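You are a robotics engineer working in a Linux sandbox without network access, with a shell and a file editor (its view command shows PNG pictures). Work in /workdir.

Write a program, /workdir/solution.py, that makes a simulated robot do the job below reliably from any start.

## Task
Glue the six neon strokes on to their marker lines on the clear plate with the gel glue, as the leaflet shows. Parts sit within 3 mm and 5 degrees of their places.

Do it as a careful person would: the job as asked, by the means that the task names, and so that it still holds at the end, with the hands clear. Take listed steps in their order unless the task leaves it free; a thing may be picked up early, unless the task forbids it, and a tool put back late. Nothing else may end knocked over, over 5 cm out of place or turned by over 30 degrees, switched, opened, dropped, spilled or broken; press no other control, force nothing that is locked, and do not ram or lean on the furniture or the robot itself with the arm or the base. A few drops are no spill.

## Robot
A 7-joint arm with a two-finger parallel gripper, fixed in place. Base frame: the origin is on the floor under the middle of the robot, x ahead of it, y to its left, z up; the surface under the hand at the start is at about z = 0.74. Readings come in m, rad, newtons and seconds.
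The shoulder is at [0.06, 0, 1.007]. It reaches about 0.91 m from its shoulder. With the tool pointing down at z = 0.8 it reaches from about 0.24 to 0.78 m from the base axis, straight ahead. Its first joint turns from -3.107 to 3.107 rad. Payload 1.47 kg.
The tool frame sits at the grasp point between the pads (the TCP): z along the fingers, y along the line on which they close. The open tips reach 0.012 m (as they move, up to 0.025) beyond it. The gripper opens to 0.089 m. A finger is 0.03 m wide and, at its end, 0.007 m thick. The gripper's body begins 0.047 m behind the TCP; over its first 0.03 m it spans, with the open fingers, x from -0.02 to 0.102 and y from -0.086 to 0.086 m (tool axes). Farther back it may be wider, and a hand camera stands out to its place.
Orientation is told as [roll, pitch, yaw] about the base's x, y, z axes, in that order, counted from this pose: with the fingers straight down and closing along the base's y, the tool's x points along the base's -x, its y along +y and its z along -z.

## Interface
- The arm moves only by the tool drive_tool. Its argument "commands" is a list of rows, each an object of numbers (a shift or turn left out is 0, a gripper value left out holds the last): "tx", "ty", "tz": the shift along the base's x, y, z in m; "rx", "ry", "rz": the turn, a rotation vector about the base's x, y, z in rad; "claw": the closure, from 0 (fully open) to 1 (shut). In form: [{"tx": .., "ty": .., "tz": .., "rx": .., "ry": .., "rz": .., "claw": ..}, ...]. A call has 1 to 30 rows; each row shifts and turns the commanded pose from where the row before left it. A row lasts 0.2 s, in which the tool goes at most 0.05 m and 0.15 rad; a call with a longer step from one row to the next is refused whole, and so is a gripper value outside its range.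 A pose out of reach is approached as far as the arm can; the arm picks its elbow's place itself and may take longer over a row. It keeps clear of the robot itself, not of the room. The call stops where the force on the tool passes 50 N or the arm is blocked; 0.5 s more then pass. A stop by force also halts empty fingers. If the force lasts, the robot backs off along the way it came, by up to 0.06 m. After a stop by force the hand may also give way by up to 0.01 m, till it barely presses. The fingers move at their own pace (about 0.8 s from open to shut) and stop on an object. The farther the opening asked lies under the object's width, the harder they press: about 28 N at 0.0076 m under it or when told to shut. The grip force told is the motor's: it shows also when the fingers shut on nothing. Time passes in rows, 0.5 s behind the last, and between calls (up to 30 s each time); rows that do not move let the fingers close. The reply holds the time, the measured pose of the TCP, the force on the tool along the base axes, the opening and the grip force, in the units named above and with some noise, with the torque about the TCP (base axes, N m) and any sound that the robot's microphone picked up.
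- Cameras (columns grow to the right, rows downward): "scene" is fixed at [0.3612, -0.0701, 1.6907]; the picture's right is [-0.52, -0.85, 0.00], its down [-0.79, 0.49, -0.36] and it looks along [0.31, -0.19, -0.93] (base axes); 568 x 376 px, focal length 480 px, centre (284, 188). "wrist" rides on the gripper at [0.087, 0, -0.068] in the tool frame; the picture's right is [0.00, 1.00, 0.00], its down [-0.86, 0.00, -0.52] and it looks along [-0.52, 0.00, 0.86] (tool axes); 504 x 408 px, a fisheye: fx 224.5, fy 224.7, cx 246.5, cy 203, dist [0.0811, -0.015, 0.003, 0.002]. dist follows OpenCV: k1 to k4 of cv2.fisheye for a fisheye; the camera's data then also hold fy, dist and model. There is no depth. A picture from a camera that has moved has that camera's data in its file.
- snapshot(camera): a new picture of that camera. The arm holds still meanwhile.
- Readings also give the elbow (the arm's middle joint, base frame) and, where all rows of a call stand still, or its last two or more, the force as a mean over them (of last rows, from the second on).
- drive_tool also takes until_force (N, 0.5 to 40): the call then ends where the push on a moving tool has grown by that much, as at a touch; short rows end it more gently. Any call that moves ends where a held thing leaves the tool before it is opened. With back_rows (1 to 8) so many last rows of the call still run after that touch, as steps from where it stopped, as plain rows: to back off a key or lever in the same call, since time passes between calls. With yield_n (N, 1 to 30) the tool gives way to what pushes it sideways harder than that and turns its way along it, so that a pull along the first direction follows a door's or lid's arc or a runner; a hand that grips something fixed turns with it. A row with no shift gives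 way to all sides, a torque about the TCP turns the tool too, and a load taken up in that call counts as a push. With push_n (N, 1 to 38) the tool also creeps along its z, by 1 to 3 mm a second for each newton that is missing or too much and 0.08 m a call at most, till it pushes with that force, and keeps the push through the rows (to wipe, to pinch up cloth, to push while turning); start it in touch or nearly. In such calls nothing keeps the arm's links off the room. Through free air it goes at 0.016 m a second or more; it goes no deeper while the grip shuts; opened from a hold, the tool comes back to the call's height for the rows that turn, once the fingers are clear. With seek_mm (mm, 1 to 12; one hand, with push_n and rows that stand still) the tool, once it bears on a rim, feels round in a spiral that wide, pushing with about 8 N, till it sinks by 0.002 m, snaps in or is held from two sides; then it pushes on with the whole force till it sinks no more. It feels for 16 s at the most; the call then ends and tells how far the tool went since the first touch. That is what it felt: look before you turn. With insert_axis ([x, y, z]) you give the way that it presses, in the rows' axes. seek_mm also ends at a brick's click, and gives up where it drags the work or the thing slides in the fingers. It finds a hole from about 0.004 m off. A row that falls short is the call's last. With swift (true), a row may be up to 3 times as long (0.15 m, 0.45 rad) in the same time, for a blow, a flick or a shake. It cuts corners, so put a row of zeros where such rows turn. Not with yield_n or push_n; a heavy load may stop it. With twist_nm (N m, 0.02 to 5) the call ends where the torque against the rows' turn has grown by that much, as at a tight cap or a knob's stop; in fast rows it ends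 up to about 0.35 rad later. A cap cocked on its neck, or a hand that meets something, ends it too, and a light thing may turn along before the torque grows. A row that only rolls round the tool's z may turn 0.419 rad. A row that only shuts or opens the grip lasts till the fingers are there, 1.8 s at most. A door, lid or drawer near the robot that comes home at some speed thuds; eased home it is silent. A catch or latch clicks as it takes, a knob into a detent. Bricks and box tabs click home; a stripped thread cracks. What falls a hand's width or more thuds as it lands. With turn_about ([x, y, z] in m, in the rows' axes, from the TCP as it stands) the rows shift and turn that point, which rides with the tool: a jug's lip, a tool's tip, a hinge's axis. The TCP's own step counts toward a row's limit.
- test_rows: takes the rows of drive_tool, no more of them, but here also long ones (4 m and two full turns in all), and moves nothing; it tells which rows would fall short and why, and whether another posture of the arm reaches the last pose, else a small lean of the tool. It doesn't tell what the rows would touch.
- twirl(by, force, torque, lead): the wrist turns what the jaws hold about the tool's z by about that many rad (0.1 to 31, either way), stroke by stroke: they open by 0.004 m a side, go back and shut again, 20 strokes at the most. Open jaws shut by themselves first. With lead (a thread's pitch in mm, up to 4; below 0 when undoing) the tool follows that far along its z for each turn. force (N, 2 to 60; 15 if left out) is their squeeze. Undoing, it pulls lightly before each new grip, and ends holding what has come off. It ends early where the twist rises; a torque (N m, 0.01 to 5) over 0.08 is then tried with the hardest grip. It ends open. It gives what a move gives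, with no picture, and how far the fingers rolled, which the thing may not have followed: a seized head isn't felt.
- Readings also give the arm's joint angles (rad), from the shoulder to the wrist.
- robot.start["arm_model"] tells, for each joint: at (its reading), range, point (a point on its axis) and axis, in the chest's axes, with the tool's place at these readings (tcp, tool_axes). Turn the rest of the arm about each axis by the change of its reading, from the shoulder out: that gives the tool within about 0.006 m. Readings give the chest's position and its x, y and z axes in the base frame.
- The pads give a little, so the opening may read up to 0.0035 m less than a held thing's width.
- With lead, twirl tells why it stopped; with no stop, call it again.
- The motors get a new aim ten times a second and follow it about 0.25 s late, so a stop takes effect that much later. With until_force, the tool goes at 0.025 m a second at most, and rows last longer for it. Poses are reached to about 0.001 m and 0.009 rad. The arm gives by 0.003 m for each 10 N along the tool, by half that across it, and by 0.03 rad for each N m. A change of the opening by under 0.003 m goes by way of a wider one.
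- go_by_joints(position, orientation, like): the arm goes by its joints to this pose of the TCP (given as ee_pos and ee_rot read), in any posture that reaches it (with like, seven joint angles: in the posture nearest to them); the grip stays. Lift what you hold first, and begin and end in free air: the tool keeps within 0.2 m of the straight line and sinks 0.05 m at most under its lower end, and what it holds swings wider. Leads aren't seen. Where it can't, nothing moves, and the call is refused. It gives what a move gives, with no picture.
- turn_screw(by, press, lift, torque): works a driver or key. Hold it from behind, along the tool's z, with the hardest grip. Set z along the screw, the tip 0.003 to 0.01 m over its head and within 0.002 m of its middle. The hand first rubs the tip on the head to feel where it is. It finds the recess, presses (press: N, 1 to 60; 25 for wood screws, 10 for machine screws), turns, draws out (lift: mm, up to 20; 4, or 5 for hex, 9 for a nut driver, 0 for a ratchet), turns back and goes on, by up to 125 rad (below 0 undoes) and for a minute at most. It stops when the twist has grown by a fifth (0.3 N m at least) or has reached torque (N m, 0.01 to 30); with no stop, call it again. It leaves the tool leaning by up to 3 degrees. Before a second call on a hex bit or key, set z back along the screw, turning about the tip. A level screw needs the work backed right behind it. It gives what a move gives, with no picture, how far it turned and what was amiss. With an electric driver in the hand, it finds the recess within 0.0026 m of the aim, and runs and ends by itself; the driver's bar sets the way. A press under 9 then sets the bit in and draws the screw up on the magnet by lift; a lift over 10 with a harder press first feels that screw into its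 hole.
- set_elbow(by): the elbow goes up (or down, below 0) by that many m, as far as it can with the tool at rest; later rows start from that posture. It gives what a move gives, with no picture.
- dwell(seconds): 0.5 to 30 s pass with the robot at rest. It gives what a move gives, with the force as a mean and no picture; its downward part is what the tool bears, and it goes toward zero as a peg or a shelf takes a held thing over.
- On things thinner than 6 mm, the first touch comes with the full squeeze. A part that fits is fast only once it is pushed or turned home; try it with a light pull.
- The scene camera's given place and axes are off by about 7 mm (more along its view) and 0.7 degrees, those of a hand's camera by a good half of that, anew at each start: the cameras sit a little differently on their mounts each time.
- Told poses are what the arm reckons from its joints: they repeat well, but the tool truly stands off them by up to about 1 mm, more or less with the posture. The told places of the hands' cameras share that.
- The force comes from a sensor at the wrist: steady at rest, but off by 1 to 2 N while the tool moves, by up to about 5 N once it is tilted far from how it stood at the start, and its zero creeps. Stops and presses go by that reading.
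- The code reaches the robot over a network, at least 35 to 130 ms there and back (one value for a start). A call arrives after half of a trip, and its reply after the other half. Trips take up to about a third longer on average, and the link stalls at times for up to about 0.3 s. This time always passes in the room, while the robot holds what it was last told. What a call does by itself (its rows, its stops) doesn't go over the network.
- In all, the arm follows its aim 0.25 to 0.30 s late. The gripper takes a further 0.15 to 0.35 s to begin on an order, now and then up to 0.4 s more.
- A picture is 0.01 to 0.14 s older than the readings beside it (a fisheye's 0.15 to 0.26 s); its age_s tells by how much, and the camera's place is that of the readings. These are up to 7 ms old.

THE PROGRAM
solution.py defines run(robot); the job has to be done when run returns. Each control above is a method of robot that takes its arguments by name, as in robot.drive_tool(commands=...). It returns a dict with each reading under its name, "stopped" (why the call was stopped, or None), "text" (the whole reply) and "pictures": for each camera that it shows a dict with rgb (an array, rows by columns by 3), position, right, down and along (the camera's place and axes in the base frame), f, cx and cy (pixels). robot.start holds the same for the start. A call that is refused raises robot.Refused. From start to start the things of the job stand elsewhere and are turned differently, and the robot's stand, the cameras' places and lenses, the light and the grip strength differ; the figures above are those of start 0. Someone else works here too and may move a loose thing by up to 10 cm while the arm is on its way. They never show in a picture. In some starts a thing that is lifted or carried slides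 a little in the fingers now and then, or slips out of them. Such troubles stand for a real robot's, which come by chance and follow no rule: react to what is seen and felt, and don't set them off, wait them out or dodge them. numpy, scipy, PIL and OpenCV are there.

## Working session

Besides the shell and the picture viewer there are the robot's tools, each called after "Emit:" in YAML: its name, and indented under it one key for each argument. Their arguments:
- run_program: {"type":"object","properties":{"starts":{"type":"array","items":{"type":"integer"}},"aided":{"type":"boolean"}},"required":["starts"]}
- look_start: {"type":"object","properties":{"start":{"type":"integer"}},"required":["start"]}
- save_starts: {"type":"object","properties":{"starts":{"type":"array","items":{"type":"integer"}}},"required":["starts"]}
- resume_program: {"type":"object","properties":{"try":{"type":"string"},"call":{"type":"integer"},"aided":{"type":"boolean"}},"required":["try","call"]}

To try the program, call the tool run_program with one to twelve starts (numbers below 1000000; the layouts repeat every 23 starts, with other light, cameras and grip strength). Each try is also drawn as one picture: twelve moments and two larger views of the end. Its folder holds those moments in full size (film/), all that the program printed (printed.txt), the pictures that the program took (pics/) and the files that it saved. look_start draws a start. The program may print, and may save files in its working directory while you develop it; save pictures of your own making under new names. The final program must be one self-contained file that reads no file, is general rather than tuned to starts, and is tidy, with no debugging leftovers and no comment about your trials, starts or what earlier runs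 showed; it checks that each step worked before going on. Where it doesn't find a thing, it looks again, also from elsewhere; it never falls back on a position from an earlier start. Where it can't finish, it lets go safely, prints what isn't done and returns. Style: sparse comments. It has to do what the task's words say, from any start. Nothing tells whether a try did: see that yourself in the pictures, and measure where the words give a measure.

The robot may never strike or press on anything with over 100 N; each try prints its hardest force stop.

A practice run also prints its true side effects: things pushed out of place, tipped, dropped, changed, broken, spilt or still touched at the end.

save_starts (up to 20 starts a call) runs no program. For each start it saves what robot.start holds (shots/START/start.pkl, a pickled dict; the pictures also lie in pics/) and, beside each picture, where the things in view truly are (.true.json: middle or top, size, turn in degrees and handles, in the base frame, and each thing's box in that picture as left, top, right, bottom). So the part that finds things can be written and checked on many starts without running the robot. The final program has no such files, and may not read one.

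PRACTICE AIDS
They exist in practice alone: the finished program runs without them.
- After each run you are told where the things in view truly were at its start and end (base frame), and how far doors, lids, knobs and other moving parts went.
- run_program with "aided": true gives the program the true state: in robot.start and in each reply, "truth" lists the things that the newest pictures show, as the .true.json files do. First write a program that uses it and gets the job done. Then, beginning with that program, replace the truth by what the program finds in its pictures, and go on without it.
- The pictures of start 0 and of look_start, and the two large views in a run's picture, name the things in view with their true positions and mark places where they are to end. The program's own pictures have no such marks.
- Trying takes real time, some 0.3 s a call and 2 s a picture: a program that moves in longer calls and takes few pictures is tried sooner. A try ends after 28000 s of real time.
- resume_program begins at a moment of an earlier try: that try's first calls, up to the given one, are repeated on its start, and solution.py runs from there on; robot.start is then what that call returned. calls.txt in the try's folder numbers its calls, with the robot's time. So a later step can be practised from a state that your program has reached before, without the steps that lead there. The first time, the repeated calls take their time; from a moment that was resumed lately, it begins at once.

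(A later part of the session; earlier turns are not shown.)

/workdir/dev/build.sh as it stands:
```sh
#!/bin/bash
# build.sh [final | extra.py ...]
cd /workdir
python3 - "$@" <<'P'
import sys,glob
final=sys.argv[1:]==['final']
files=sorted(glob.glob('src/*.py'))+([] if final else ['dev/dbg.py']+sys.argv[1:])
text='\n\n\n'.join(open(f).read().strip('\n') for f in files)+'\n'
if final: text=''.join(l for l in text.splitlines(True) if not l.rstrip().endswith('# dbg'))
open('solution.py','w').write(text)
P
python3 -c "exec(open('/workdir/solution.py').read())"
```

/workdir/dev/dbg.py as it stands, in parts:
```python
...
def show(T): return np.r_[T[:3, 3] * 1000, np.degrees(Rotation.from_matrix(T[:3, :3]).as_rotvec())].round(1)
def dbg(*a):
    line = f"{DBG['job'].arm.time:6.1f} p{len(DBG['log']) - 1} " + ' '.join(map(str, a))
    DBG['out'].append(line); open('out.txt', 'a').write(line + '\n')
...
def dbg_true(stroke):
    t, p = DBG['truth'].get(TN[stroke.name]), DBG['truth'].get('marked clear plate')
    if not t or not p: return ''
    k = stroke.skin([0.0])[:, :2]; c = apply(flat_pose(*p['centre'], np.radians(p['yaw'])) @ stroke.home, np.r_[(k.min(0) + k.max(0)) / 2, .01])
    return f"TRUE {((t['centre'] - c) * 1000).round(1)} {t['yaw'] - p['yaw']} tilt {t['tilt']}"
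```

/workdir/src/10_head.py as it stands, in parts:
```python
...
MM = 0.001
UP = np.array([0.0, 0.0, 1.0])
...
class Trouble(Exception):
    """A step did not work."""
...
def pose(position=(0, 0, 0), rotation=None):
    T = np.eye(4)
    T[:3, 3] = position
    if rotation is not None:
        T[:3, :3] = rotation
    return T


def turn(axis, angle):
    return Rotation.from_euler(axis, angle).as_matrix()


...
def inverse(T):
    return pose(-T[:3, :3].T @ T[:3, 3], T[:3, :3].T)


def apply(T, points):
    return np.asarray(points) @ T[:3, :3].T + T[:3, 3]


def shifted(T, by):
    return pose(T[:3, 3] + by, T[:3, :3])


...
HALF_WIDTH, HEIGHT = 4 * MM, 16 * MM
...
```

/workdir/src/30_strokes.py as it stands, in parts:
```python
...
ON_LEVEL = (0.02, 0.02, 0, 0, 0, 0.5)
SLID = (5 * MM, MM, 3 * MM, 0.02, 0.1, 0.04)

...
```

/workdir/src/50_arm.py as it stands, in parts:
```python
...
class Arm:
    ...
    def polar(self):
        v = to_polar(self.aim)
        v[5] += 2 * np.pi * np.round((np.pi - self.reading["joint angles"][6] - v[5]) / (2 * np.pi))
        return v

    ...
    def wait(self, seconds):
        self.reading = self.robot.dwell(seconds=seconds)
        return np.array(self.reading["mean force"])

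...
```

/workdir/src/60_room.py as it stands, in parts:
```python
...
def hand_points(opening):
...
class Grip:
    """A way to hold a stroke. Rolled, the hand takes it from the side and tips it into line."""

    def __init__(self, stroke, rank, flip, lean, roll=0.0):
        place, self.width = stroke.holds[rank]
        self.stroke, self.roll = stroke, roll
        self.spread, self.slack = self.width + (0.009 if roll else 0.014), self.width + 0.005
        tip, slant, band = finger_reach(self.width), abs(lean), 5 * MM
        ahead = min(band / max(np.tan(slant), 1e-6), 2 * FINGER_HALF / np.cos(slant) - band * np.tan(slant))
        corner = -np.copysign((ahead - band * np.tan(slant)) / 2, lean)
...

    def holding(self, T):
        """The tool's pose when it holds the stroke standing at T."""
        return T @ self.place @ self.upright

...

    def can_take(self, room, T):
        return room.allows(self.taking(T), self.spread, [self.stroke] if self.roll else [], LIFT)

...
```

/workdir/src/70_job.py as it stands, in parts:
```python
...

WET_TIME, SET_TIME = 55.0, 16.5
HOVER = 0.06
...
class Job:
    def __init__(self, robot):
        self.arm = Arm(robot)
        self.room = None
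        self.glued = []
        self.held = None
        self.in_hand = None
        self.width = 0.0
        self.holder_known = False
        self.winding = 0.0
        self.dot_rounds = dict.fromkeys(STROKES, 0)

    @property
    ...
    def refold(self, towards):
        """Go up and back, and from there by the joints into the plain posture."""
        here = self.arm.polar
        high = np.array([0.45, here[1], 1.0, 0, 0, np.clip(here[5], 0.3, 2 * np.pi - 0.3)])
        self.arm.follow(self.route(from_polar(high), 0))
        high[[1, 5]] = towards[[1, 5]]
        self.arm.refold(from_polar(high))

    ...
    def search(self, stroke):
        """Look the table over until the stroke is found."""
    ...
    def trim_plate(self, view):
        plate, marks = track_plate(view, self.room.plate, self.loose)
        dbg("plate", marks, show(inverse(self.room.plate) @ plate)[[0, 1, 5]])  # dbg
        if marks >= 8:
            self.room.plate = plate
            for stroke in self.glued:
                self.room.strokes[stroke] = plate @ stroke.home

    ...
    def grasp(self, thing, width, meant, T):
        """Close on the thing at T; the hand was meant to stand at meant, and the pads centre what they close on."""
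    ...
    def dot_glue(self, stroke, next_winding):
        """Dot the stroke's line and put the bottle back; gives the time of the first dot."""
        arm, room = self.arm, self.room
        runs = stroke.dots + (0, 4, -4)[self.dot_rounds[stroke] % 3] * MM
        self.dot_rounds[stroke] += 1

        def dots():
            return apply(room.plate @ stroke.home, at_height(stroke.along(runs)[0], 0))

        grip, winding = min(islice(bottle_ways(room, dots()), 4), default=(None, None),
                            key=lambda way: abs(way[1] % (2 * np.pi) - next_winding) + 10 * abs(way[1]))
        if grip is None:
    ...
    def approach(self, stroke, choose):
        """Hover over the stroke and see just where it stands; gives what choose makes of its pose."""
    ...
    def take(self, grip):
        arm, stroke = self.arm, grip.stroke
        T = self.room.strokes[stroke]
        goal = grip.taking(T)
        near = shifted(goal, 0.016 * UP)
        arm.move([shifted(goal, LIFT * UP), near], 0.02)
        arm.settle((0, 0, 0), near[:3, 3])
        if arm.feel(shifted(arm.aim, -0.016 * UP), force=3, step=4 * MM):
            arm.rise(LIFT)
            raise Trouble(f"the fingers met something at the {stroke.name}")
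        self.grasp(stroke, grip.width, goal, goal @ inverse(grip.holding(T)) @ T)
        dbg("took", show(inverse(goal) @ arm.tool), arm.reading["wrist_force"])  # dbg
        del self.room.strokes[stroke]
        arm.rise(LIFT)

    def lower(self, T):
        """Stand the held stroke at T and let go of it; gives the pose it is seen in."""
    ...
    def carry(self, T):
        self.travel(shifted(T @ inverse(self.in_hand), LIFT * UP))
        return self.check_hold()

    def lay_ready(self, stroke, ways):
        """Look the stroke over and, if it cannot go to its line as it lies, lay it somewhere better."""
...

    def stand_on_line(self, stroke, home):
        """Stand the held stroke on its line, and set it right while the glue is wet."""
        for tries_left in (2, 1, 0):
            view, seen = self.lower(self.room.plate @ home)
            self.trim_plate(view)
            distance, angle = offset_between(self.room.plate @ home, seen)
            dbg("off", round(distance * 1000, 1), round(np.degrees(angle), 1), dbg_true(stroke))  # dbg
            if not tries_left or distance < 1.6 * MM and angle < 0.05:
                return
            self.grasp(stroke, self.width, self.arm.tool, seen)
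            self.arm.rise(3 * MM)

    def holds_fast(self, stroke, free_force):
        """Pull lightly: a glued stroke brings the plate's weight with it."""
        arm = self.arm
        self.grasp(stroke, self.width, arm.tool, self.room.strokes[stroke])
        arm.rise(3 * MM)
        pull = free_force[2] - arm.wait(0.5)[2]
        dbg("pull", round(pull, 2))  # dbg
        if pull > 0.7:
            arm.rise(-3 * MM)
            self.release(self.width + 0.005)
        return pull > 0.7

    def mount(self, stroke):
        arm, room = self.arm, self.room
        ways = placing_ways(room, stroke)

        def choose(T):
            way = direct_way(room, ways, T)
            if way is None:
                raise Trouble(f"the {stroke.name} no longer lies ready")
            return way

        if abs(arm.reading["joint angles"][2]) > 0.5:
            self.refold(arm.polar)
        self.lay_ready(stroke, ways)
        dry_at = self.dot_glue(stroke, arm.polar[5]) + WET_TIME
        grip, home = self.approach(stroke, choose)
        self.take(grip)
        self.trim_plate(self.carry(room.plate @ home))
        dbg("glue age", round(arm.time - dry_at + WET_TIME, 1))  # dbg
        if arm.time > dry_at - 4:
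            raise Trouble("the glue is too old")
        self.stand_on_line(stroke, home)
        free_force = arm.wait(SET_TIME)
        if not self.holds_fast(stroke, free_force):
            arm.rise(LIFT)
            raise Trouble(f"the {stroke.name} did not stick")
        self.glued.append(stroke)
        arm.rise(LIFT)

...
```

View /tmp/a.png

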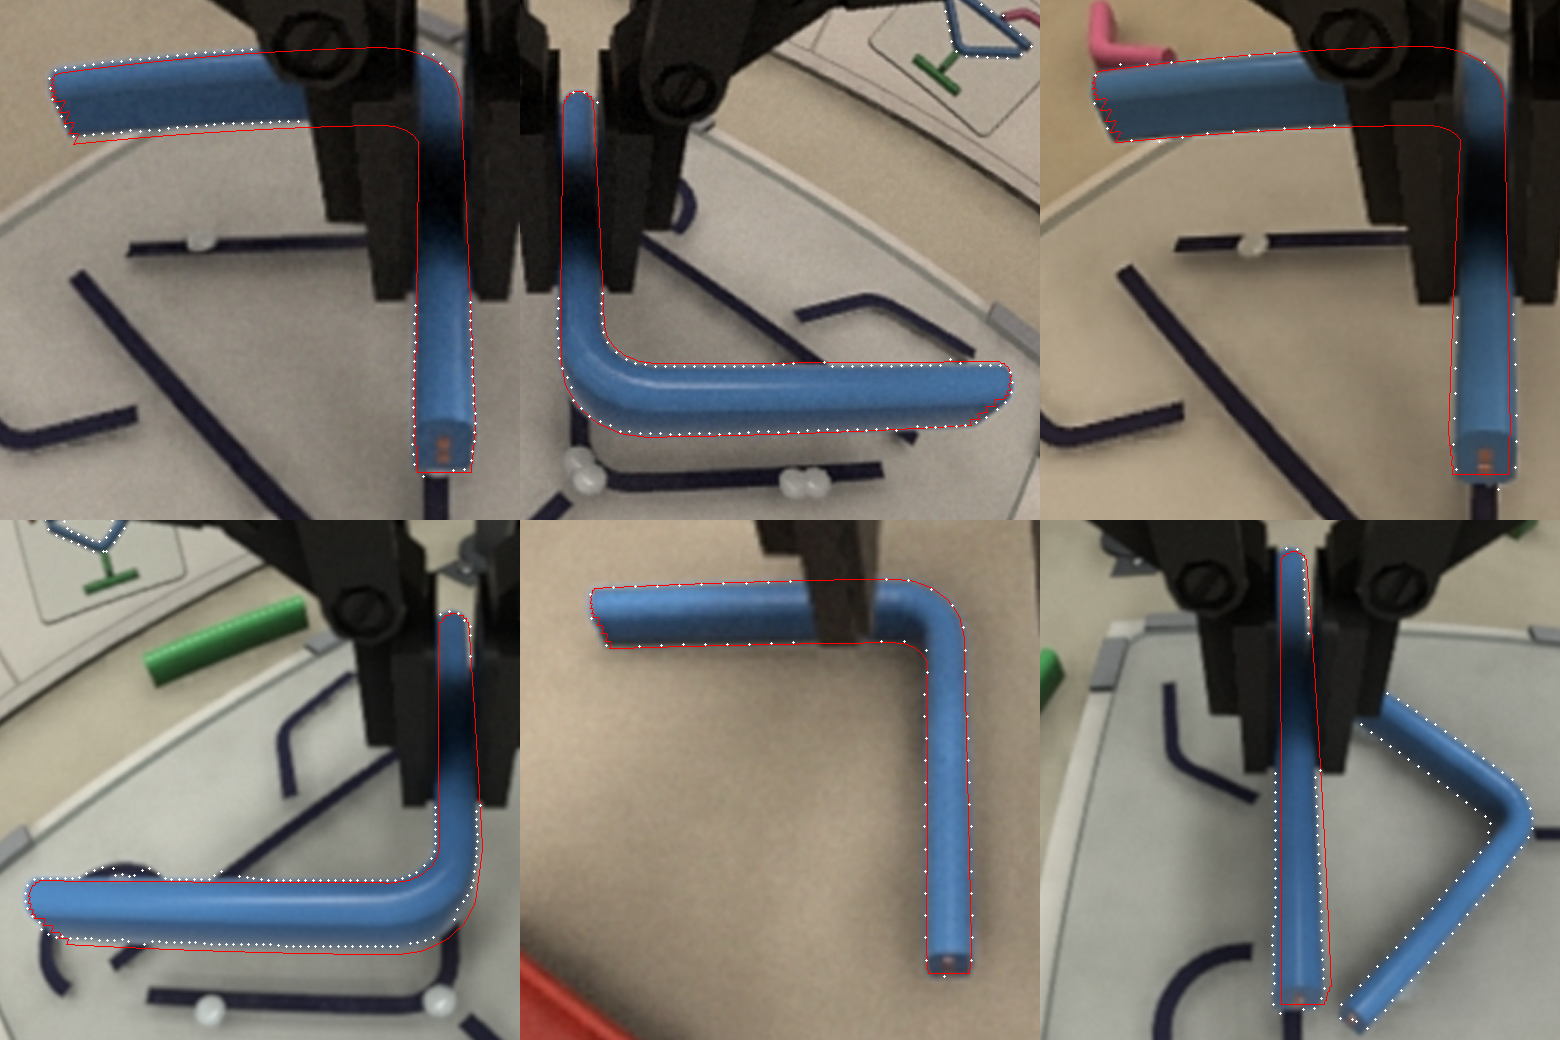

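```bash
cd /workdir; python3 - <<'E'
p='src/70_job.py'; s=open(p).read()
a=s.index('    def stand_on_line('); b=s.index('    def holds_fast(')
s=s[:a]+s[b:]
a=s.index('        if abs(arm.reading["joint angles"][2]) > 0.5:'); b=s.index('        free_force = arm.wait(SET_TIME)')
s=s[:a]+'''        if arm.time > self.dry_at - FETCH_TIME:
            if abs(arm.reading["joint angles"][2]) > 0.5:
                self.refold(arm.polar)
            self.lay_ready(stroke, ways)
            self.dry_at = self.dot_glue(stroke, arm.polar[5]) + WET_TIME
        grip, home = self.approach(stroke, choose)
        self.take(grip)
        self.trim_plate(self.carry(room.plate @ home))
        dbg("glue age", round(arm.time - self.dry_at + WET_TIME, 1))  # dbg
        if arm.time > self.dry_at - 4:
            raise Trouble("the glue is too old")
        self.dry_at = 0.0
        view, seen = self.lower(room.plate @ home)
        self.trim_plate(view)
        dbg("off", show(inverse(room.plate @ home) @ seen)[[0, 1, 5]], dbg_true(stroke))  # dbg
'''+s[b:]
s=s.replace("WET_TIME, SET_TIME = 55.0, 16.5","WET_TIME, FETCH_TIME, SET_TIME = 57.0, 16.0, 16.5")
s=s.replace('''        self.winding = 0.0
''','''        self.winding = 0.0
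        self.dry_at = 0.0
''')
s=s.replace("(0, 4, -4)[","(0, 7, -7)[")
s=s.replace('''        self.grasp(stroke, grip.width, goal, goal @ inverse(grip.holding(T)) @ T)''','''        self.grasp(stroke, grip.width, goal, goal @ inverse(grip.holding(T)) @ T)''')
open(p,'w').write(s)
p='src/30_strokes.py'; s=open(p).read()
s=s.replace("SLID = (5 * MM, MM, 3 * MM, 0.02, 0.1, 0.04)","SLID = (2 * MM, 0.4 * MM, 0.7 * MM, 0.004, 0.012, 0.01)")
open(p,'w').write(s)
p='src/60_room.py'; s=open(p).read()
a=s.index('    def holding(self, T):'); b=s.index('    def can_take(')
s=s[:a]+'''    def rolled(self, T, roll, opening):
        if not roll:
            return T @ self.place @ self.upright
        tool = pose((0, 0, HEIGHT / 2), turn("x", roll)) @ pose((0, 0, -HEIGHT / 2)) @ self.upright
        sunk = min(apply(tool, hand_points(opening))[:, 2].min() - 1.5 * MM, 0)
        return T @ self.place @ shifted(tool, -sunk * UP)

    def taking(self, T):
        return self.rolled(T, self.roll, self.spread)

    def holding(self, T):
        """The tool's pose when it holds the stroke standing at T."""
        return self.rolled(T, 0.65 * self.roll, self.slack)

'''+s[b:]
s=s.replace("Rolled, the hand takes it from the side and tips it into line.","Rolled, the hand takes it from the side and tips it part of the way into line.")
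open(p,'w').write(s)
E
cat > dev/sum.py <<'E'
import sys,glob,re
for d in sorted(glob.glob(f'/workdir/runs/{int(sys.argv[1]):03d}_*'),key=lambda d:int(d.split('start')[1])):
    if len(sys.argv)>2 and d.split('start')[1] not in sys.argv[2:]: continue
    print('#',d.split('/')[-1]); row=''; n=0
    for l in open(d+'/out.txt'):
        l=l.rstrip(); w=l.split()
        if len(w)<3 or not w[1].startswith('p'): continue
        k=w[2]; odd=False
        if k=='====':
            if row: print(row)
            row='  '+' '.join(w[3:5])[:10].ljust(11)
        elif k=='glue': row+=f' age {w[4]}'
        elif k=='off': row+=' '+re.sub(r' +',' ',l[l.index('off'):])
        elif k=='pull': row+=f' pull {w[3]}'
        elif k=='level': print('  level',w[3],w[5])
        elif k=='hold':
            m=re.search(r' ([\d.]+) px ([\d.]+)',l); e=re.search(r'old err \[(.*?)\]',l)
            odd=float(m[1])<.65 or float(m[2])>6 or (e and max(abs(float(x)) for x in e[1].split())>2.9)
        elif k=='over': odd=float(re.search(r' (\d\.\d+) \[',l)[1])<.8
        elif k=='stands': odd=float(w[3])<.75
        elif k=='dots': odd=w[4]!=w[6]
        elif k=='survey': odd='found 6' not in l
        elif k=='cannot': row+=' refold'
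        elif k=='sought': row+=' sought'
        elif k not in('holder','gripped','plate','dot','returned','took','down'): odd=True
        if odd:
            n+=1
            if n<14: print('    !',re.sub(r' +',' ',l.split('|')[0])[:210])
    print(row)
E
dev/build.sh
```

```text
(no output)
```

Emit:
run_program:
  starts: [2,4,5,6,7,8,10,11]
  aided: true

```text
start 2: the program ran to its end; ended at 549 s after 364 calls; force stops 0; side effects: none; picture: runs/021_start2/film.png
truly, at the start (base frame, m): blue neon vee middle [0.683, 0.091, 0.748], turned 148.0 degrees; long blue neon stroke middle [0.464, 0.025, 0.748], turned -80.0 degrees; short green neon stroke middle [0.465, -0.401, 0.748], turned -41.0 degrees; long green neon stroke middle [0.713, -0.223, 0.748], turned 76.0 degrees; orange neon curl middle [0.705, -0.02, 0.748], turned 92.0 degrees; pink neon hook middle [0.608, -0.427, 0.748], turned 27.0 degrees; marked clear plate middle [0.57, -0.18, 0.745], turned -90.0 degrees; gel glue bottle middle [0.685, -0.375, 0.8], turned -90.0 degrees
truly, at the end (base frame, m): blue neon vee middle [0.568, -0.18, 0.755], turned -90.0 degrees; long blue neon stroke middle [0.611, -0.179, 0.756], turned -91.0 degrees; short green neon stroke middle [0.515, -0.18, 0.755], turned -90.0 degrees; long green neon stroke middle [0.488, -0.181, 0.755], turned 90.0 degrees; orange neon curl middle [0.633, -0.122, 0.756], turned -89.0 degrees; pink neon hook middle [0.639, -0.216, 0.755], turned -90.0 degrees; marked clear plate middle [0.57, -0.18, 0.745], turned -90.0 degrees; gel glue bottle middle [0.686, -0.375, 0.8], turned -92.0 degrees; cocktail sign leaflet middle [0.86, -0.204, 0.873], turned -88.0 degrees
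the fingers did not close on the pink hook; trying again

start 4: the program ran to its end; ended at 229 s after 163 calls; force stops 0; side effects: none; picture: runs/021_start4/film.png
truly, at the start (base frame, m): blue neon vee middle [0.64, 0.157, 0.748], turned -96.0 degrees; long blue neon stroke middle [0.408, 0.112, 0.748], turned -98.0 degrees; short green neon stroke middle [0.431, -0.224, 0.748], turned 68.0 degrees; long green neon stroke middle [0.405, -0.057, 0.748], turned 64.0 degrees; orange neon curl middle [0.723, 0.171, 0.748], turned -25.0 degrees; pink neon hook middle [0.736, -0.055, 0.748], turned 91.0 degrees; marked clear plate middle [0.57, -0.08, 0.745], turned -90.0 degrees; gel glue bottle middle [0.685, -0.275, 0.8], turned -90.0 degrees
truly, at the end (base frame, m): blue neon vee middle [0.568, -0.079, 0.755], turned -90.0 degrees; long blue neon stroke middle [0.408, 0.112, 0.748], turned -98.0 degrees; short green neon stroke middle [0.431, -0.224, 0.748], turned 68.0 degrees; orange neon curl middle [0.723, 0.171, 0.748], turned -25.0 degrees; pink neon hook middle [0.737, -0.054, 0.748], turned 91.0 degrees; gel glue bottle middle [0.722, -0.08, 0.753], turned -124.0 degrees; marked clear plate middle [0.57, -0.08, 0.745], turned -90.0 degrees; cocktail sign leaflet middle [0.869, -0.08, 0.873], turned -90.0 degrees; green neon reel middle [0.845, -0.525, 0.758], turned -84.0 degrees
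the fingers did not close on the blue vee; trying again
the arm did not get there (stopped in row 7: the held thing left the tool; the commanded pose is now the measured one); trying again
the glue bottle is not in its holder; trying again
the glue bottle is not in its holder; trying again
the glue bottle is not in its holder; trying again
not done: the glue bottle is not in its holder

start 5: the program ran to its end; ended at 569 s after 351 calls; force stops 0; side effects: none; picture: runs/021_start5/film.png
truly, at the start (base frame, m): blue neon vee middle [0.626, 0.016, 0.748], turned 84.0 degrees; long blue neon stroke middle [0.37, -0.082, 0.748], turned -3.0 degrees; short green neon stroke middle [0.425, -0.178, 0.748], turned -116.0 degrees; long green neon stroke middle [0.708, -0.503, 0.748], turned -8.0 degrees; orange neon curl middle [0.701, 0.046, 0.748], turned -98.0 degrees; pink neon hook middle [0.416, -0.393, 0.748], turned 85.0 degrees; new module middle [0.57, 0.275, 0.749], turned -84.0 degrees; arrow sign board middle [0.62, 0.465, 0.763], turned -90.0 degrees; scrap tray middle [0.695, 0.235, 0.752], turned -90.0 degrees
truly, at the end (base frame, m): blue neon vee middle [0.617, -0.18, 0.755], turned -90.0 degrees; long blue neon stroke middle [0.66, -0.18, 0.755], turned -90.0 degrees; short green neon stroke middle [0.566, -0.18, 0.755], turned -90.0 degrees; long green neon stroke middle [0.537, -0.178, 0.755], turned 90.0 degrees; orange neon curl middle [0.681, -0.122, 0.756], turned -91.0 degrees; pink neon hook middle [0.687, -0.217, 0.755], turned -90.0 degrees; marked clear plate middle [0.62, -0.179, 0.745], turned -90.0 degrees; gel glue bottle middle [0.736, -0.375, 0.8], turned -91.0 degrees

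start 6: the program ran to its end; ended at 540 s after 341 calls; force stops 0; side effects: none; picture: runs/021_start6/film.png
truly, at the start (base frame, m): blue neon vee middle [0.601, 0.115, 0.748], turned 159.0 degrees; long blue neon stroke middle [0.341, 0.055, 0.748], turned 152.0 degrees; short green neon stroke middle [0.405, -0.174, 0.748], turned 122.0 degrees; long green neon stroke middle [0.69, -0.403, 0.748], turned -24.0 degrees; orange neon curl middle [0.404, 0.194, 0.748], turned -62.0 degrees; pink neon hook middle [0.421, -0.258, 0.748], turned -96.0 degrees; gel glue bottle middle [0.685, -0.275, 0.8], turned -90.0 degrees; marked clear plate middle [0.57, -0.08, 0.745], turned -90.0 degrees
truly, at the end (base frame, m): blue neon vee middle [0.568, -0.078, 0.755], turned -90.0 degrees; long blue neon stroke middle [0.61, -0.08, 0.755], turned 90.0 degrees; short green neon stroke middle [0.515, -0.08, 0.755], turned 90.0 degrees; long green neon stroke middle [0.485, -0.08, 0.755], turned -90.0 degrees; orange neon curl middle [0.63, -0.02, 0.756], turned -90.0 degrees; pink neon hook middle [0.638, -0.118, 0.755], turned -90.0 degrees; marked clear plate middle [0.57, -0.08, 0.745], turned -90.0 degrees; gel glue bottle middle [0.684, -0.274, 0.8], turned -86.0 degrees; cocktail sign leaflet middle [0.843, -0.07, 0.873], turned -96.0 degrees

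start 7: the program ran to its end; ended at 545 s after 356 calls; force stops 0; side effects: none; picture: runs/021_start7/film.png
truly, at the start (base frame, m): blue neon vee middle [0.645, 0.041, 0.748], turned 128.0 degrees; long blue neon stroke middle [0.46, -0.025, 0.748], turned 33.0 degrees; short green neon stroke middle [0.576, -0.073, 0.748], turned -49.0 degrees; long green neon stroke middle [0.512, -0.513, 0.748], turned -102.0 degrees; orange neon curl middle [0.416, 0.061, 0.748], turned -95.0 degrees; pink neon hook middle [0.387, -0.198, 0.748], turned 9.0 degrees; new module middle [0.52, 0.225, 0.749], turned -84.0 degrees; arrow sign board middle [0.57, 0.415, 0.763], turned -90.0 degrees; scrap tray middle [0.645, 0.185, 0.752], turned -90.0 degrees; grey hood middle [0.585, 0.605, 0.754], turned -86.0 degrees
truly, at the end (base frame, m): blue neon vee middle [0.57, -0.231, 0.755], turned -90.0 degrees; long blue neon stroke middle [0.611, -0.233, 0.755], turned 90.0 degrees; short green neon stroke middle [0.515, -0.23, 0.755], turned -90.0 degrees; long green neon stroke middle [0.489, -0.234, 0.755], turned -90.0 degrees; orange neon curl middle [0.631, -0.172, 0.755], turned -90.0 degrees; pink neon hook middle [0.641, -0.266, 0.756], turned -90.0 degrees; marked clear plate middle [0.571, -0.23, 0.745], turned -90.0 degrees; gel glue bottle middle [0.686, -0.424, 0.8], turned -90.0 degrees; cocktail sign leaflet middle [0.844, -0.164, 0.873], turned -88.0 degrees

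start 8: the program ran to its end; ended at 291 s after 195 calls; force stops 0; side effects: gel glue is still touched; picture: runs/021_start8/film.png
truly, at the start (base frame, m): blue neon vee middle [0.623, 0.117, 0.748], turned 107.0 degrees; long blue neon stroke middle [0.507, 0.149, 0.748], turned 120.0 degrees; short green neon stroke middle [0.696, 0.02, 0.748], turned 118.0 degrees; long green neon stroke middle [0.61, -0.318, 0.748], turned 130.0 degrees; orange neon curl middle [0.775, 0.124, 0.748], turned 85.0 degrees; pink neon hook middle [0.526, -0.319, 0.748], turned -35.0 degrees; new module middle [0.57, 0.325, 0.749], turned -84.0 degrees
truly, at the end (base frame, m): blue neon vee middle [0.617, -0.131, 0.756], turned -90.0 degrees; long blue neon stroke middle [0.66, -0.13, 0.756], turned 90.0 degrees; short green neon stroke middle [0.696, 0.02, 0.748], turned 118.0 degrees; long green neon stroke middle [0.61, -0.318, 0.748], turned 130.0 degrees; orange neon curl middle [0.775, 0.124, 0.748], turned 85.0 degrees; pink neon hook middle [0.526, -0.319, 0.748], turned -35.0 degrees; gel glue bottle middle [0.732, -0.323, 0.841], turned -86.0 degrees; cocktail sign leaflet middle [0.912, -0.206, 0.873], turned -88.0 degrees; marked clear plate middle [0.62, -0.13, 0.745], turned -90.0 degrees; green neon reel middle [0.895, -0.575, 0.758], turned -84.0 degrees
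the arm did not get there (out of reach); trying again
the glue bottle does not show in the fingers; trying again
the glue bottle does not show in the fingers; trying again
the glue bottle does not show in the fingers; trying again
not done: the glue bottle does not show in the fingers

start 10: the program ran to its end; ended at 674 s after 439 calls; force stops 0; side effects: none; picture: runs/021_start10/film.png
truly, at the start (base frame, m): blue neon vee middle [0.494, 0.079, 0.748], turned 55.0 degrees; long blue neon stroke middle [0.392, -0.088, 0.748], turned -56.0 degrees; short green neon stroke middle [0.391, -0.333, 0.748], turned -38.0 degrees; long green neon stroke middle [0.533, -0.513, 0.748], turned -11.0 degrees; orange neon curl middle [0.64, 0.051, 0.748], turned -131.0 degrees; pink neon hook middle [0.581, -0.388, 0.748], turned 47.0 degrees; new module middle [0.52, 0.275, 0.749], turned -84.0 degrees; scrap tray middle [0.645, 0.235, 0.752], turned -90.0 degrees
truly, at the end (base frame, m): blue neon vee middle [0.57, -0.18, 0.755], turned -90.0 degrees; long blue neon stroke middle [0.611, -0.18, 0.755], turned -90.0 degrees; short green neon stroke middle [0.516, -0.18, 0.756], turned -90.0 degrees; long green neon stroke middle [0.489, -0.181, 0.755], turned 90.0 degrees; orange neon curl middle [0.63, -0.122, 0.755], turned -90.0 degrees; pink neon hook middle [0.64, -0.219, 0.755], turned -90.0 degrees; marked clear plate middle [0.57, -0.179, 0.745], turned -90.0 degrees; gel glue bottle middle [0.685, -0.374, 0.8], turned -91.0 degrees; cocktail sign leaflet middle [0.825, -0.191, 0.873], turned -87.0 degrees
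the fingers did not close on the long blue stroke; trying again
the glue is too old; trying again

start 11: the program ran to its end; ended at 124 s after 80 calls; force stops 0; side effects: none; picture: runs/021_start11/film.png
truly, at the start (base frame, m): blue neon vee middle [0.623, 0.076, 0.748], turned 177.0 degrees; long blue neon stroke middle [0.391, -0.084, 0.748], turned 133.0 degrees; short green neon stroke middle [0.565, -0.36, 0.748], turned 75.0 degrees; long green neon stroke middle [0.462, -0.282, 0.748], turned 33.0 degrees; orange neon curl middle [0.751, 0.152, 0.748], turned 84.0 degrees; pink neon hook middle [0.654, -0.275, 0.748], turned -178.0 degrees; gel glue bottle middle [0.735, -0.325, 0.8], turned -90.0 degrees; marked clear plate middle [0.62, -0.13, 0.745], turned -90.0 degrees
truly, at the end (base frame, m): blue neon vee middle [0.623, 0.076, 0.748], turned 177.0 degrees; short green neon stroke middle [0.565, -0.36, 0.748], turned 75.0 degrees; long green neon stroke middle [0.462, -0.282, 0.748], turned 33.0 degrees; orange neon curl middle [0.751, 0.152, 0.748], turned 84.0 degrees; pink neon hook middle [0.654, -0.275, 0.748], turned -178.0 degrees; gel glue bottle middle [0.697, -0.224, 0.76], turned -83.0 degrees; cocktail sign leaflet middle [0.873, -0.212, 0.873], turned -89.0 degrees; marked clear plate middle [0.62, -0.13, 0.745], turned -90.0 degrees; green neon reel middle [0.895, -0.575, 0.758], turned -84.0 degrees
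the arm did not get there (stopped in row 9: the held thing left the tool; the commanded pose is now the measured one); trying again
the glue bottle is not in its holder; trying again
the glue bottle is not in its holder; trying again
the glue bottle is not in its holder; trying again
not done: the glue bottle is not in its holder
```

```bash
cd /workdir; python3 dev/sum.py 21
```

```text
# 021_start2
  level 0.7455 0.7447
  blue vee    age 33.2 off [ 0.4 1. -0.9] TRUE [1. 0. 0.] 0.0 tilt 0 pull 2.13
  long blue   age 29.5 off [ 1.2 0.6 -0.8] TRUE [1. 1. 1.] -1.0 tilt 0 pull 2.52
  short gree  sought age 36.0 off [-0.2 2. -0.3] TRUE [0. 0. 0.] 0.0 tilt 0 pull 2.48
  long green  sought age 30.8 off [-0. -1.3 -0. ] TRUE [ 1. -2. 0.] 180.0 tilt 1 pull 1.81
  orange cur  sought age 35.1 off [-0.4 1.6 1. ] TRUE [3.6 0. 1. ] 1.0 tilt 0 pull 2.05
    !  496.9 p55 TROUBLE the fingers did not close on the pink hook 
    !  501.4 p58 over pink hook 0.0 [0. 0. 0.] err [ 39.2 -33.9 -1.5] 16 tilt 0 cost 0.0
  pink hook   sought age 49.9 off [-1.6 0.6 0.2] TRUE [1. 1.6 0. ] 0.0 tilt 0 pull 1.94
# 021_start4
  level 0.7464 0.745
    !  99.7 p15 TROUBLE the fingers did not close on the blue vee 
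    !  104.0 p18 over blue vee 0.0 [0. 0. 0.] err [ 80.4 -57.2 -0.6] -5 tilt 0 cost 0.0
  blue vee    sought age 49.8 off [-0.4 -0.8 -0.1] TRUE [0. 1. 0.] 0.0 tilt 0 pull 2.15
    !  173.1 p25 TROUBLE the arm did not get there (stopped in row 7: the held thing left the tool; the commanded pose is now the measured one) 
    !  183.9 p29 TROUBLE the glue bottle is not in its holder 
    !  199.6 p33 TROUBLE the glue bottle is not in its holder 
    !  214.0 p37 TROUBLE the glue bottle is not in its holder 
    !  228.9 p41 TROUBLE the glue bottle is not in its holder 
  long blue  
# 021_start5
  level 0.7464 0.7466
    !  107.7 p16 hold blue vee 0.79 px 5.2 [ 3.6 0.8 -0.9 -0.2 -5. 0. ] 0.0081 old err [0.6 0. 3. ] -0 tilt 5 new err [-1.1 -0.4 2.3] -0 tilt 5
  blue vee    age 34.7 off [-0.3 -0.2 -0. ] TRUE [-2. -1. 0.] 0.0 tilt 0 pull 1.82
  long blue   age 34.7 off [0. 1. 0.1] TRUE [ 0. -1. 0.] 0.0 tilt 0 pull 2.69
  short gree  age 32.2 off [-0.3 4.4 0.7] TRUE [-1. 0. 1.] 0.0 tilt 1 pull 2.29
  long green  age 33.2 off [-1.6 -0.2 0.2] TRUE [0. 1. 0.] 180.0 tilt 0 pull 2.31
  orange cur  age 33.8 off [ 1.2 0.3 -1.4] TRUE [ 1.6 -1. 1. ] -1.0 tilt 0 pull 2.15
  pink hook   age 33.0 off [ 0.5 -1.4 0.2] TRUE [-1. -0.4 0. ] 0.0 tilt 0 pull 2.48
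# 021_start6
  level 0.7466 0.7449
    !  69.2 p12 hold glue bottle 0.96 px 1.6 [-0.3 1.1 0.9 0.1 -0.6 -0.4] 0.0255 old err [-3. 0.3 0.1] tilt 0 new err [-2.2 1.4 -0.6] tilt 0
    !  82.9 p14 hold glue bottle 0.96 px 1.3 [-0.4 0.9 0.7 0.1 -0.3 -0.4] 0.0255 old err [-3.2 -0.1 -0.4] tilt 0 new err [-2.4 0.6 -0.9] tilt 0
  blue vee    age 36.4 off [-1.6 -0.8 -0.5] TRUE [1. 2. 0.] 0.0 tilt 0 pull 2.22
    !  156.4 p20 hold glue bottle 0.95 px 1.4 [-1.2 0.4 1. 0.2 -0.2 -0.6] 0.0255 old err [-3.5 1.8 -0.5] tilt 1 new err [-2. 1.3 -0.9] tilt 1
    !  167.1 p21 hold glue bottle 0.96 px 1.7 [-1. 0.6 0.7 0.2 -0.5 -0.6] 0.0255 old err [-3.3 1.9 -0.3] tilt 0 new err [-1.7 1.5 -0.6] tilt 0
  long blue   age 31.0 off [-0.1 0.2 -0.3] TRUE [0. 0. 0.] 180.0 tilt 1 pull 2.53
    !  236.0 p28 hold glue bottle 0.96 px 2.3 [-1.5 0.5 0.7 0.2 -0.5 -0.5] 0.0255 old err [-3.8 2.1 -0.8] tilt 0 new err [-1.9 1.5 -0.9] tilt 0
    !  243.5 p29 hold glue bottle 0.95 px 2.0 [-1.5 0.4 0.8 0.1 -0.3 -0.3] 0.0255 old err [-3.3 2.3 -0.4] tilt 0 new err [-1.5 1.7 -0.6] tilt 0
    !  246.0 p30 hold glue bottle 0.95 px 3.0 [-1.7 0.8 0.3 0.1 -0.5 -0.4] 0.0255 old err [-3.5 2.7 -0.4] tilt 0 new err [-1.6 1.8 -0. ] tilt 0
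    !  268.8 p33 stands 0.73 [ 1.1 -0.4 -0.2] err [-0.8 1.7 -0.4] -0 tilt 0
  short gree  age 27.1 off [ 0.9 -0.1 -0.3] TRUE [0. 1. 0.] 180.0 tilt 0 pull 2.6
  long green  age 32.6 off [-0.6 -0.1 -0.3] TRUE [-2. 1. 0.] -1.0 tilt 0 pull 2.24
  orange cur  age 31.4 off [-2.1 -1.2 -0.1] TRUE [0.6 2. 1. ] 0.0 tilt 0 pull 2.1
  pink hook   age 28.3 off [-0.2 -0.7 -0.2] TRUE [ 0. -0.4 0. ] 0.0 tilt 0 pull 2.31
# 021_start7
  level 0.7461 0.7452
  blue vee    age 33.8 off [ 1. 0.7 -0.1] TRUE [2. 0. 0.] 0.0 tilt 0 pull 2.17
  long blue   age 31.2 off [-1.4 -0.9 0.1] TRUE [ 1. -3. 0.] 180.0 tilt 0 pull 2.45
  short gree  age 26.8 off [-0.2 -0.3 0.6] TRUE [0. 0. 0.] 0.0 tilt 1 pull 2.48
  long green  sought age 38.9 off [-3.7 -1.5 0.1] TRUE [ 1. -4. 0.] 0.0 tilt 1 pull 2.11
  orange cur  age 34.2 off [-0.7 1.1 -0.1] TRUE [0.6 0. 0. ] 0.0 tilt 0 pull 2.08
    !  517.7 p57 stands 0.08 [-2.1 -0.7 0.7] err [-1.2 0.6 -1.9] 1 tilt 0
  pink hook   age 29.4 off [-2.1 -0.7 0.7] TRUE [3. 1.6 1. ] 0.0 tilt 0 pull 2.64
# 021_start8
  level 0.7464 0.7464
    !  82.3 p13 hold glue bottle 0.67 px 9.3 [ 9. -1. -1. -0.1 -5.6 0.3] 0.0255 old err [ 3.7 -2.2 2.1] tilt 10 new err [-1.2 -0.4 -0.3] tilt 10
    !  115.2 p17 stands 0.38 [-0.4 -0.7 0.5] err [-0.3 0.8 -1.6] 1 tilt 3
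  blue vee    age 36.5 off [-0.1 0.1 0.7] TRUE [-1. -1. 1.] 0.0 tilt 3 pull 2.01
  long blue   age 35.8 off [0.9 0.8 0.2] TRUE [0. 0. 1.] 180.0 tilt 1 pull 2.28
    !  280.5 p30 TROUBLE the arm did not get there (out of reach) 
    !  283.0 p33 hold glue bottle 0.0 px 35.5 [19.7 -1.2 3.4 -0.1 -1.6 0.2] 0.0255 old err [ 1.7 -0.8 19.8] tilt 3 new err [-10.8 9.1 9.1] tilt 3
    !  283.0 p33 TROUBLE the glue bottle does not show in the fingers 
    !  285.5 p36 hold glue bottle 0.01 px 35.4 [19.7 -1.2 3.4 -0.1 -1.6 0.2] 0.0255 old err [ 0.7 -0.8 19.7] tilt 3 new err [-11.7 9. 9. ] tilt 3
    !  285.5 p36 TROUBLE the glue bottle does not show in the fingers 
    !  288.0 p39 hold glue bottle 0.0 px 35.3 [19.5 -1.3 3.4 -0.1 -1.5 0.1] 0.0255 old err [ 1.7 -0.8 19.7] tilt 3 new err [-10.7 9. 9. ] tilt 3
    !  288.0 p39 TROUBLE the glue bottle does not show in the fingers 
    !  290.6 p42 hold glue bottle 0.02 px 35.3 [19.6 -1.3 3.4 -0.1 -1.6 0.2] 0.0255 old err [ 1.7 -0.8 19.7] tilt 3 new err [-10.7 9. 9.1] tilt 3
    !  290.6 p42 TROUBLE the glue bottle does not show in the fingers 
  short gree  sought
# 021_start10
  level 0.7461 0.7462
    !  114.2 p17 stands 0.61 [-0.2 2.7 0. ] err [ 2. 0.2 -0.9] 0 tilt 0
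  blue vee    age 36.1 off [-0.7 2.8 0.1] TRUE [2. 0. 0.] 0.0 tilt 0 pull 2.19
    !  191.2 p23 TROUBLE the fingers did not close on the long blue stroke 
    !  200.0 p26 over long blue stroke 0.0 [0. 0. 0.] err [ 11.5 -71.5 -0.9] -2 tilt 0 cost 0.0
    !  230.8 p33 TROUBLE the glue is too old 
  long blue   age 68.6 age 34.2 off [-0.6 1. -0.2] TRUE [ 1. -1. 0.] 0.0 tilt 0 pull 2.17
  short gree  age 35.3 off [0.5 1.9 0.3] TRUE [ 1. -1. 1.] 0.0 tilt 2 pull 2.72
  long green  age 34.3 off [1.5 1. 0.2] TRUE [ 1. -1. 0.] 180.0 tilt 0 pull 2.4
  orange cur  age 30.2 off [ 0.5 -0.3 0.2] TRUE [0.6 0. 0. ] 0.0 tilt 0 pull 2.24
  pink hook   age 31.7 off [0.2 0.7 0.2] TRUE [ 1. -1.4 0. ] 0.0 tilt 0 pull 2.29
# 021_start11
  level 0.7462 0.7454
    !  69.0 p11 TROUBLE the arm did not get there (stopped in row 9: the held thing left the tool; the commanded pose is now the measured one) 
    !  81.8 p15 TROUBLE the glue bottle is not in its holder 
    !  95.7 p19 TROUBLE the glue bottle is not in its holder 
    !  109.6 p23 TROUBLE the glue bottle is not in its holder 
    !  123.4 p27 TROUBLE the glue bottle is not in its holder 
  blue vee   
```

```bash
cd /workdir/runs; head -2 021_start7/out.txt | cut -c1-200; grep -E "====|took|hold [lsopb]|down|stands| off |plate" 021_start7/out.txt | grep -B1 -A5 -E "took" | grep -v "^--" | sed 's/  */ /g' | cut -c1-190; grep "over" 021_start7/out.txt | sed 's/  */ /g'
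```

```text
  43.4 p9 level 0.7461 fit 0.7452 [-0.25  0.19  0.72]
  44.8 p9 survey [ 571.2 -230.   746.1    0.     0.   -89.9] found 6 leaflets [[739.2, -154.0, 1.0], [767.2, 294.0, -11.0]] mount [-2.55 -1.08  0.41 -1.08  7.05  0.09]
 72.6 p12 plate 94 [-0.6 -1.5 -0.1]
 101.9 p15 took [ 0. 0.2 0.4 0. 0. -0.4] [0.0, 0.1, 0.6]
 107.7 p16 hold blue vee 0.96 px 2.8 [ 1.3 1. 0.3 0.1 -1.8 -0.2] 0.008 old err [-0.3 0.1 -0.8] 0 tilt 0 new err [ 1. -0.1 -0.5] 0 tilt 0
 107.7 p16 plate 75 [0.7 1.5 0. ]
 112.1 p16 down [ 0.3 0.2 -0.1 -0.3 -0.1 0. ] [0.8, -0.4, 0.6]
 113.3 p17 stands 0.81 [0.8 1.1 0. ] err [ 0.3 -1. -0.9] 0 tilt 0
 113.3 p17 plate 67 [-0.2 0.4 0.1]
 158.7 p20 plate 72 [ 0.4 -0.5 -0.1]
 187.8 p23 took [ 0.1 -0.4 -0.1 0.3 -0.2 -0.1] [0.3, -0.5, 0.4]
 191.2 p24 hold long blue stroke 0.97 px 4.6 [ 1.8 -0.7 0.3 -0. -0.4 -0.4] 0.008 old err [ 0.5 1.5 -0.9] 0 tilt 0 new err [ 1.1 -0.1 -1.2] 1 tilt 0
 191.2 p24 plate 33 [ 1. -0.4 0. ]
 194.9 p24 down [-0.2 -0.1 0. -0.3 0. -0. ] [0.9, -0.3, 0.6]
 196.1 p25 stands 0.93 [-0.3 -1.4 0.1] err [ 1.1 1.3 -0.9] 0 tilt 0
 196.1 p25 plate 25 [-1.1 0.5 0. ]
 234.7 p28 plate 41 [ 0.7 0.1 -0.1]
 259.8 p31 took [ 0.1 0. 0.7 0.2 -0.4 -0. ] [0.5, -0.3, 0.8]
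 262.9 p32 hold short green stroke 0.95 px 2.0 [ 0.9 -0.3 -1.6 -0. -1.1 -0.2] 0.008 old err [ 1.4 0.1 -0.6] 0 tilt 1 new err [ 1. -0.2 1. ] 0 tilt 1
 262.9 p32 plate 29 [-0.5 0.3 -0. ]
 266.6 p32 down [-0. 0.2 0. -0.4 0.1 0.4] [0.8, -0.3, 0.6]
 268.1 p33 stands 0.96 [-0.2 -0.2 0.6] err [ 1.7 -0.7 -0.9] 1 tilt 1
 268.1 p33 plate 16 [-0.1 -0.1 0.1]
 310.5 p36 plate 26 [ 0.5 0.1 -0. ]
 347.1 p39 took [ 0.1 -0.4 0.6 -0.2 -0.2 -0.2] [0.9, -0.1, 0.4]
 350.7 p40 hold long green stroke 0.82 px 5.6 [ 3.4 -0.9 0.2 0. 0.3 -0.1] 0.008 old err [-0.4 2.6 -0.8] 0 tilt 0 new err [ 0.4 -0.9 -1.2] 0 tilt 0
 350.7 p40 plate 13 [-0. -0.3 0. ]
 354.3 p40 down [-0. -0.3 0.7 0. -0.1 0.1] [0.2, 0.2, 0.2]
 355.5 p41 stands 0.99 [-2.7 -1.2 -0.1] err [ 1.5 0.3 -0.9] -0 tilt 1
 355.5 p41 plate 8 [-0.7 -0.3 -0.2]
 401.6 p44 plate 34 [-0.8 1. 0.8]
 433.2 p47 took [-0.3 -0.2 -0.1 -0.2 0. -0. ] [0.5, 0.2, 0.1]
 437.2 p48 hold orange curl 0.93 px 2.3 [ 1.6 0.8 -0.9 0. -0.4 0. ] 0.0496 old err [-0.7 0.7 -1. ] 1 tilt 1 new err [ 0.8 0.2 -0.1] 1 tilt 1
 437.2 p48 plate 33 [ 0.7 0.3 -0.4]
 440.8 p48 down [-0.4 0.1 0.5 -0.1 0.1 -0.1] [0.7, -0.4, 0.3]
 442.0 p49 stands 0.98 [ 0. 0.6 -0.2] err [ 1. 0.2 -0.9] 0 tilt 0
 442.0 p49 plate 9 [ 0.7 -0.5 -0. ]
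 482.4 p52 plate 17 [-0.7 0.6 -0. ]
 508.4 p55 took [ 0.2 0. -0.5 -0. -0.1 -0. ] [0.2, -0.4, 0.2]
 513.1 p56 hold pink hook 0.83 px 2.1 [-0.3 -0.6 -0.8 0. -0.6 -0.3] 0.008 old err [ 0.4 -1. -1.1] 0 tilt 0 new err [ 0.9 -0.4 -0.2] 1 tilt 0
 513.1 p56 plate 3 [ 0.5 -0.9 -0. ]
 516.5 p56 down [-0.7 -0. 0.3 0. -0.1 0.2] [-0.2, -0.3, 0.2]
 517.7 p57 stands 0.08 [-2.1 -0.7 0.7] err [-1.2 0.6 -1.9] 1 tilt 0
 517.7 p57 plate 1 [ 0.9 0.1 -0. ]
 58.9 p10 over blue vee 0.99 [1.5 0.7 0.1] err [ 0.8 0.6 -0.9] 0 tilt 0 cost 0.0
 97.8 p15 over blue vee 0.96 [-0.4 -0.2 -0.1] err [ 1.2 0.4 -0.9] 0 tilt 0 cost 0.0
 144.8 p18 over long blue stroke 0.99 [-0.4 0.6 -0. ] err [ 1.6 0. -0.9] -0 tilt 0 cost 0.0
 181.9 p23 over long blue stroke 0.99 [0.2 0. 0. ] err [ 1.8 0.2 -0.9] -0 tilt 0 cost 0.0
 223.7 p26 over short green stroke 0.92 [ 1. -0.4 -0.5] err [ 1.2 0.2 -0.9] -1 tilt 0 cost 0.0
 254.7 p31 over short green stroke 0.84 [-0.4 0.5 0.1] err [ 1.1 -0.4 -0.9] -1 tilt 0 cost 0.0
 297.1 p34 over long green stroke 0.99 [0.9 0.8 0.1] err [ 2. 0.8 -0.9] -0 tilt 0 cost 0.25
 342.8 p39 over long green stroke 0.95 [ 1.7 0.7 -0.2] err [ 1.7 2.7 -0.9] -0 tilt 0 cost 0.25
 384.6 p42 over orange curl 0.99 [ 0.6 -1.3 -0.2] err [ 0.5 -0. -0.9] 1 tilt 0 cost 0.25
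 427.3 p47 over orange curl 0.99 [ 0.2 -0.2 -0.2] err [ 0.2 -0.2 -0.9] 0 tilt 0 cost 0.25
 470.0 p50 over pink hook 0.97 [-0.9 0.1 -0.9] err [ 0.8 -0.2 -0.9] -1 tilt 0 cost 0.0
 503.5 p55 over pink hook 0.94 [0.2 0.7 0.3] err [ 0.9 0.5 -0.9] -1 tilt 0 cost 0.0
```

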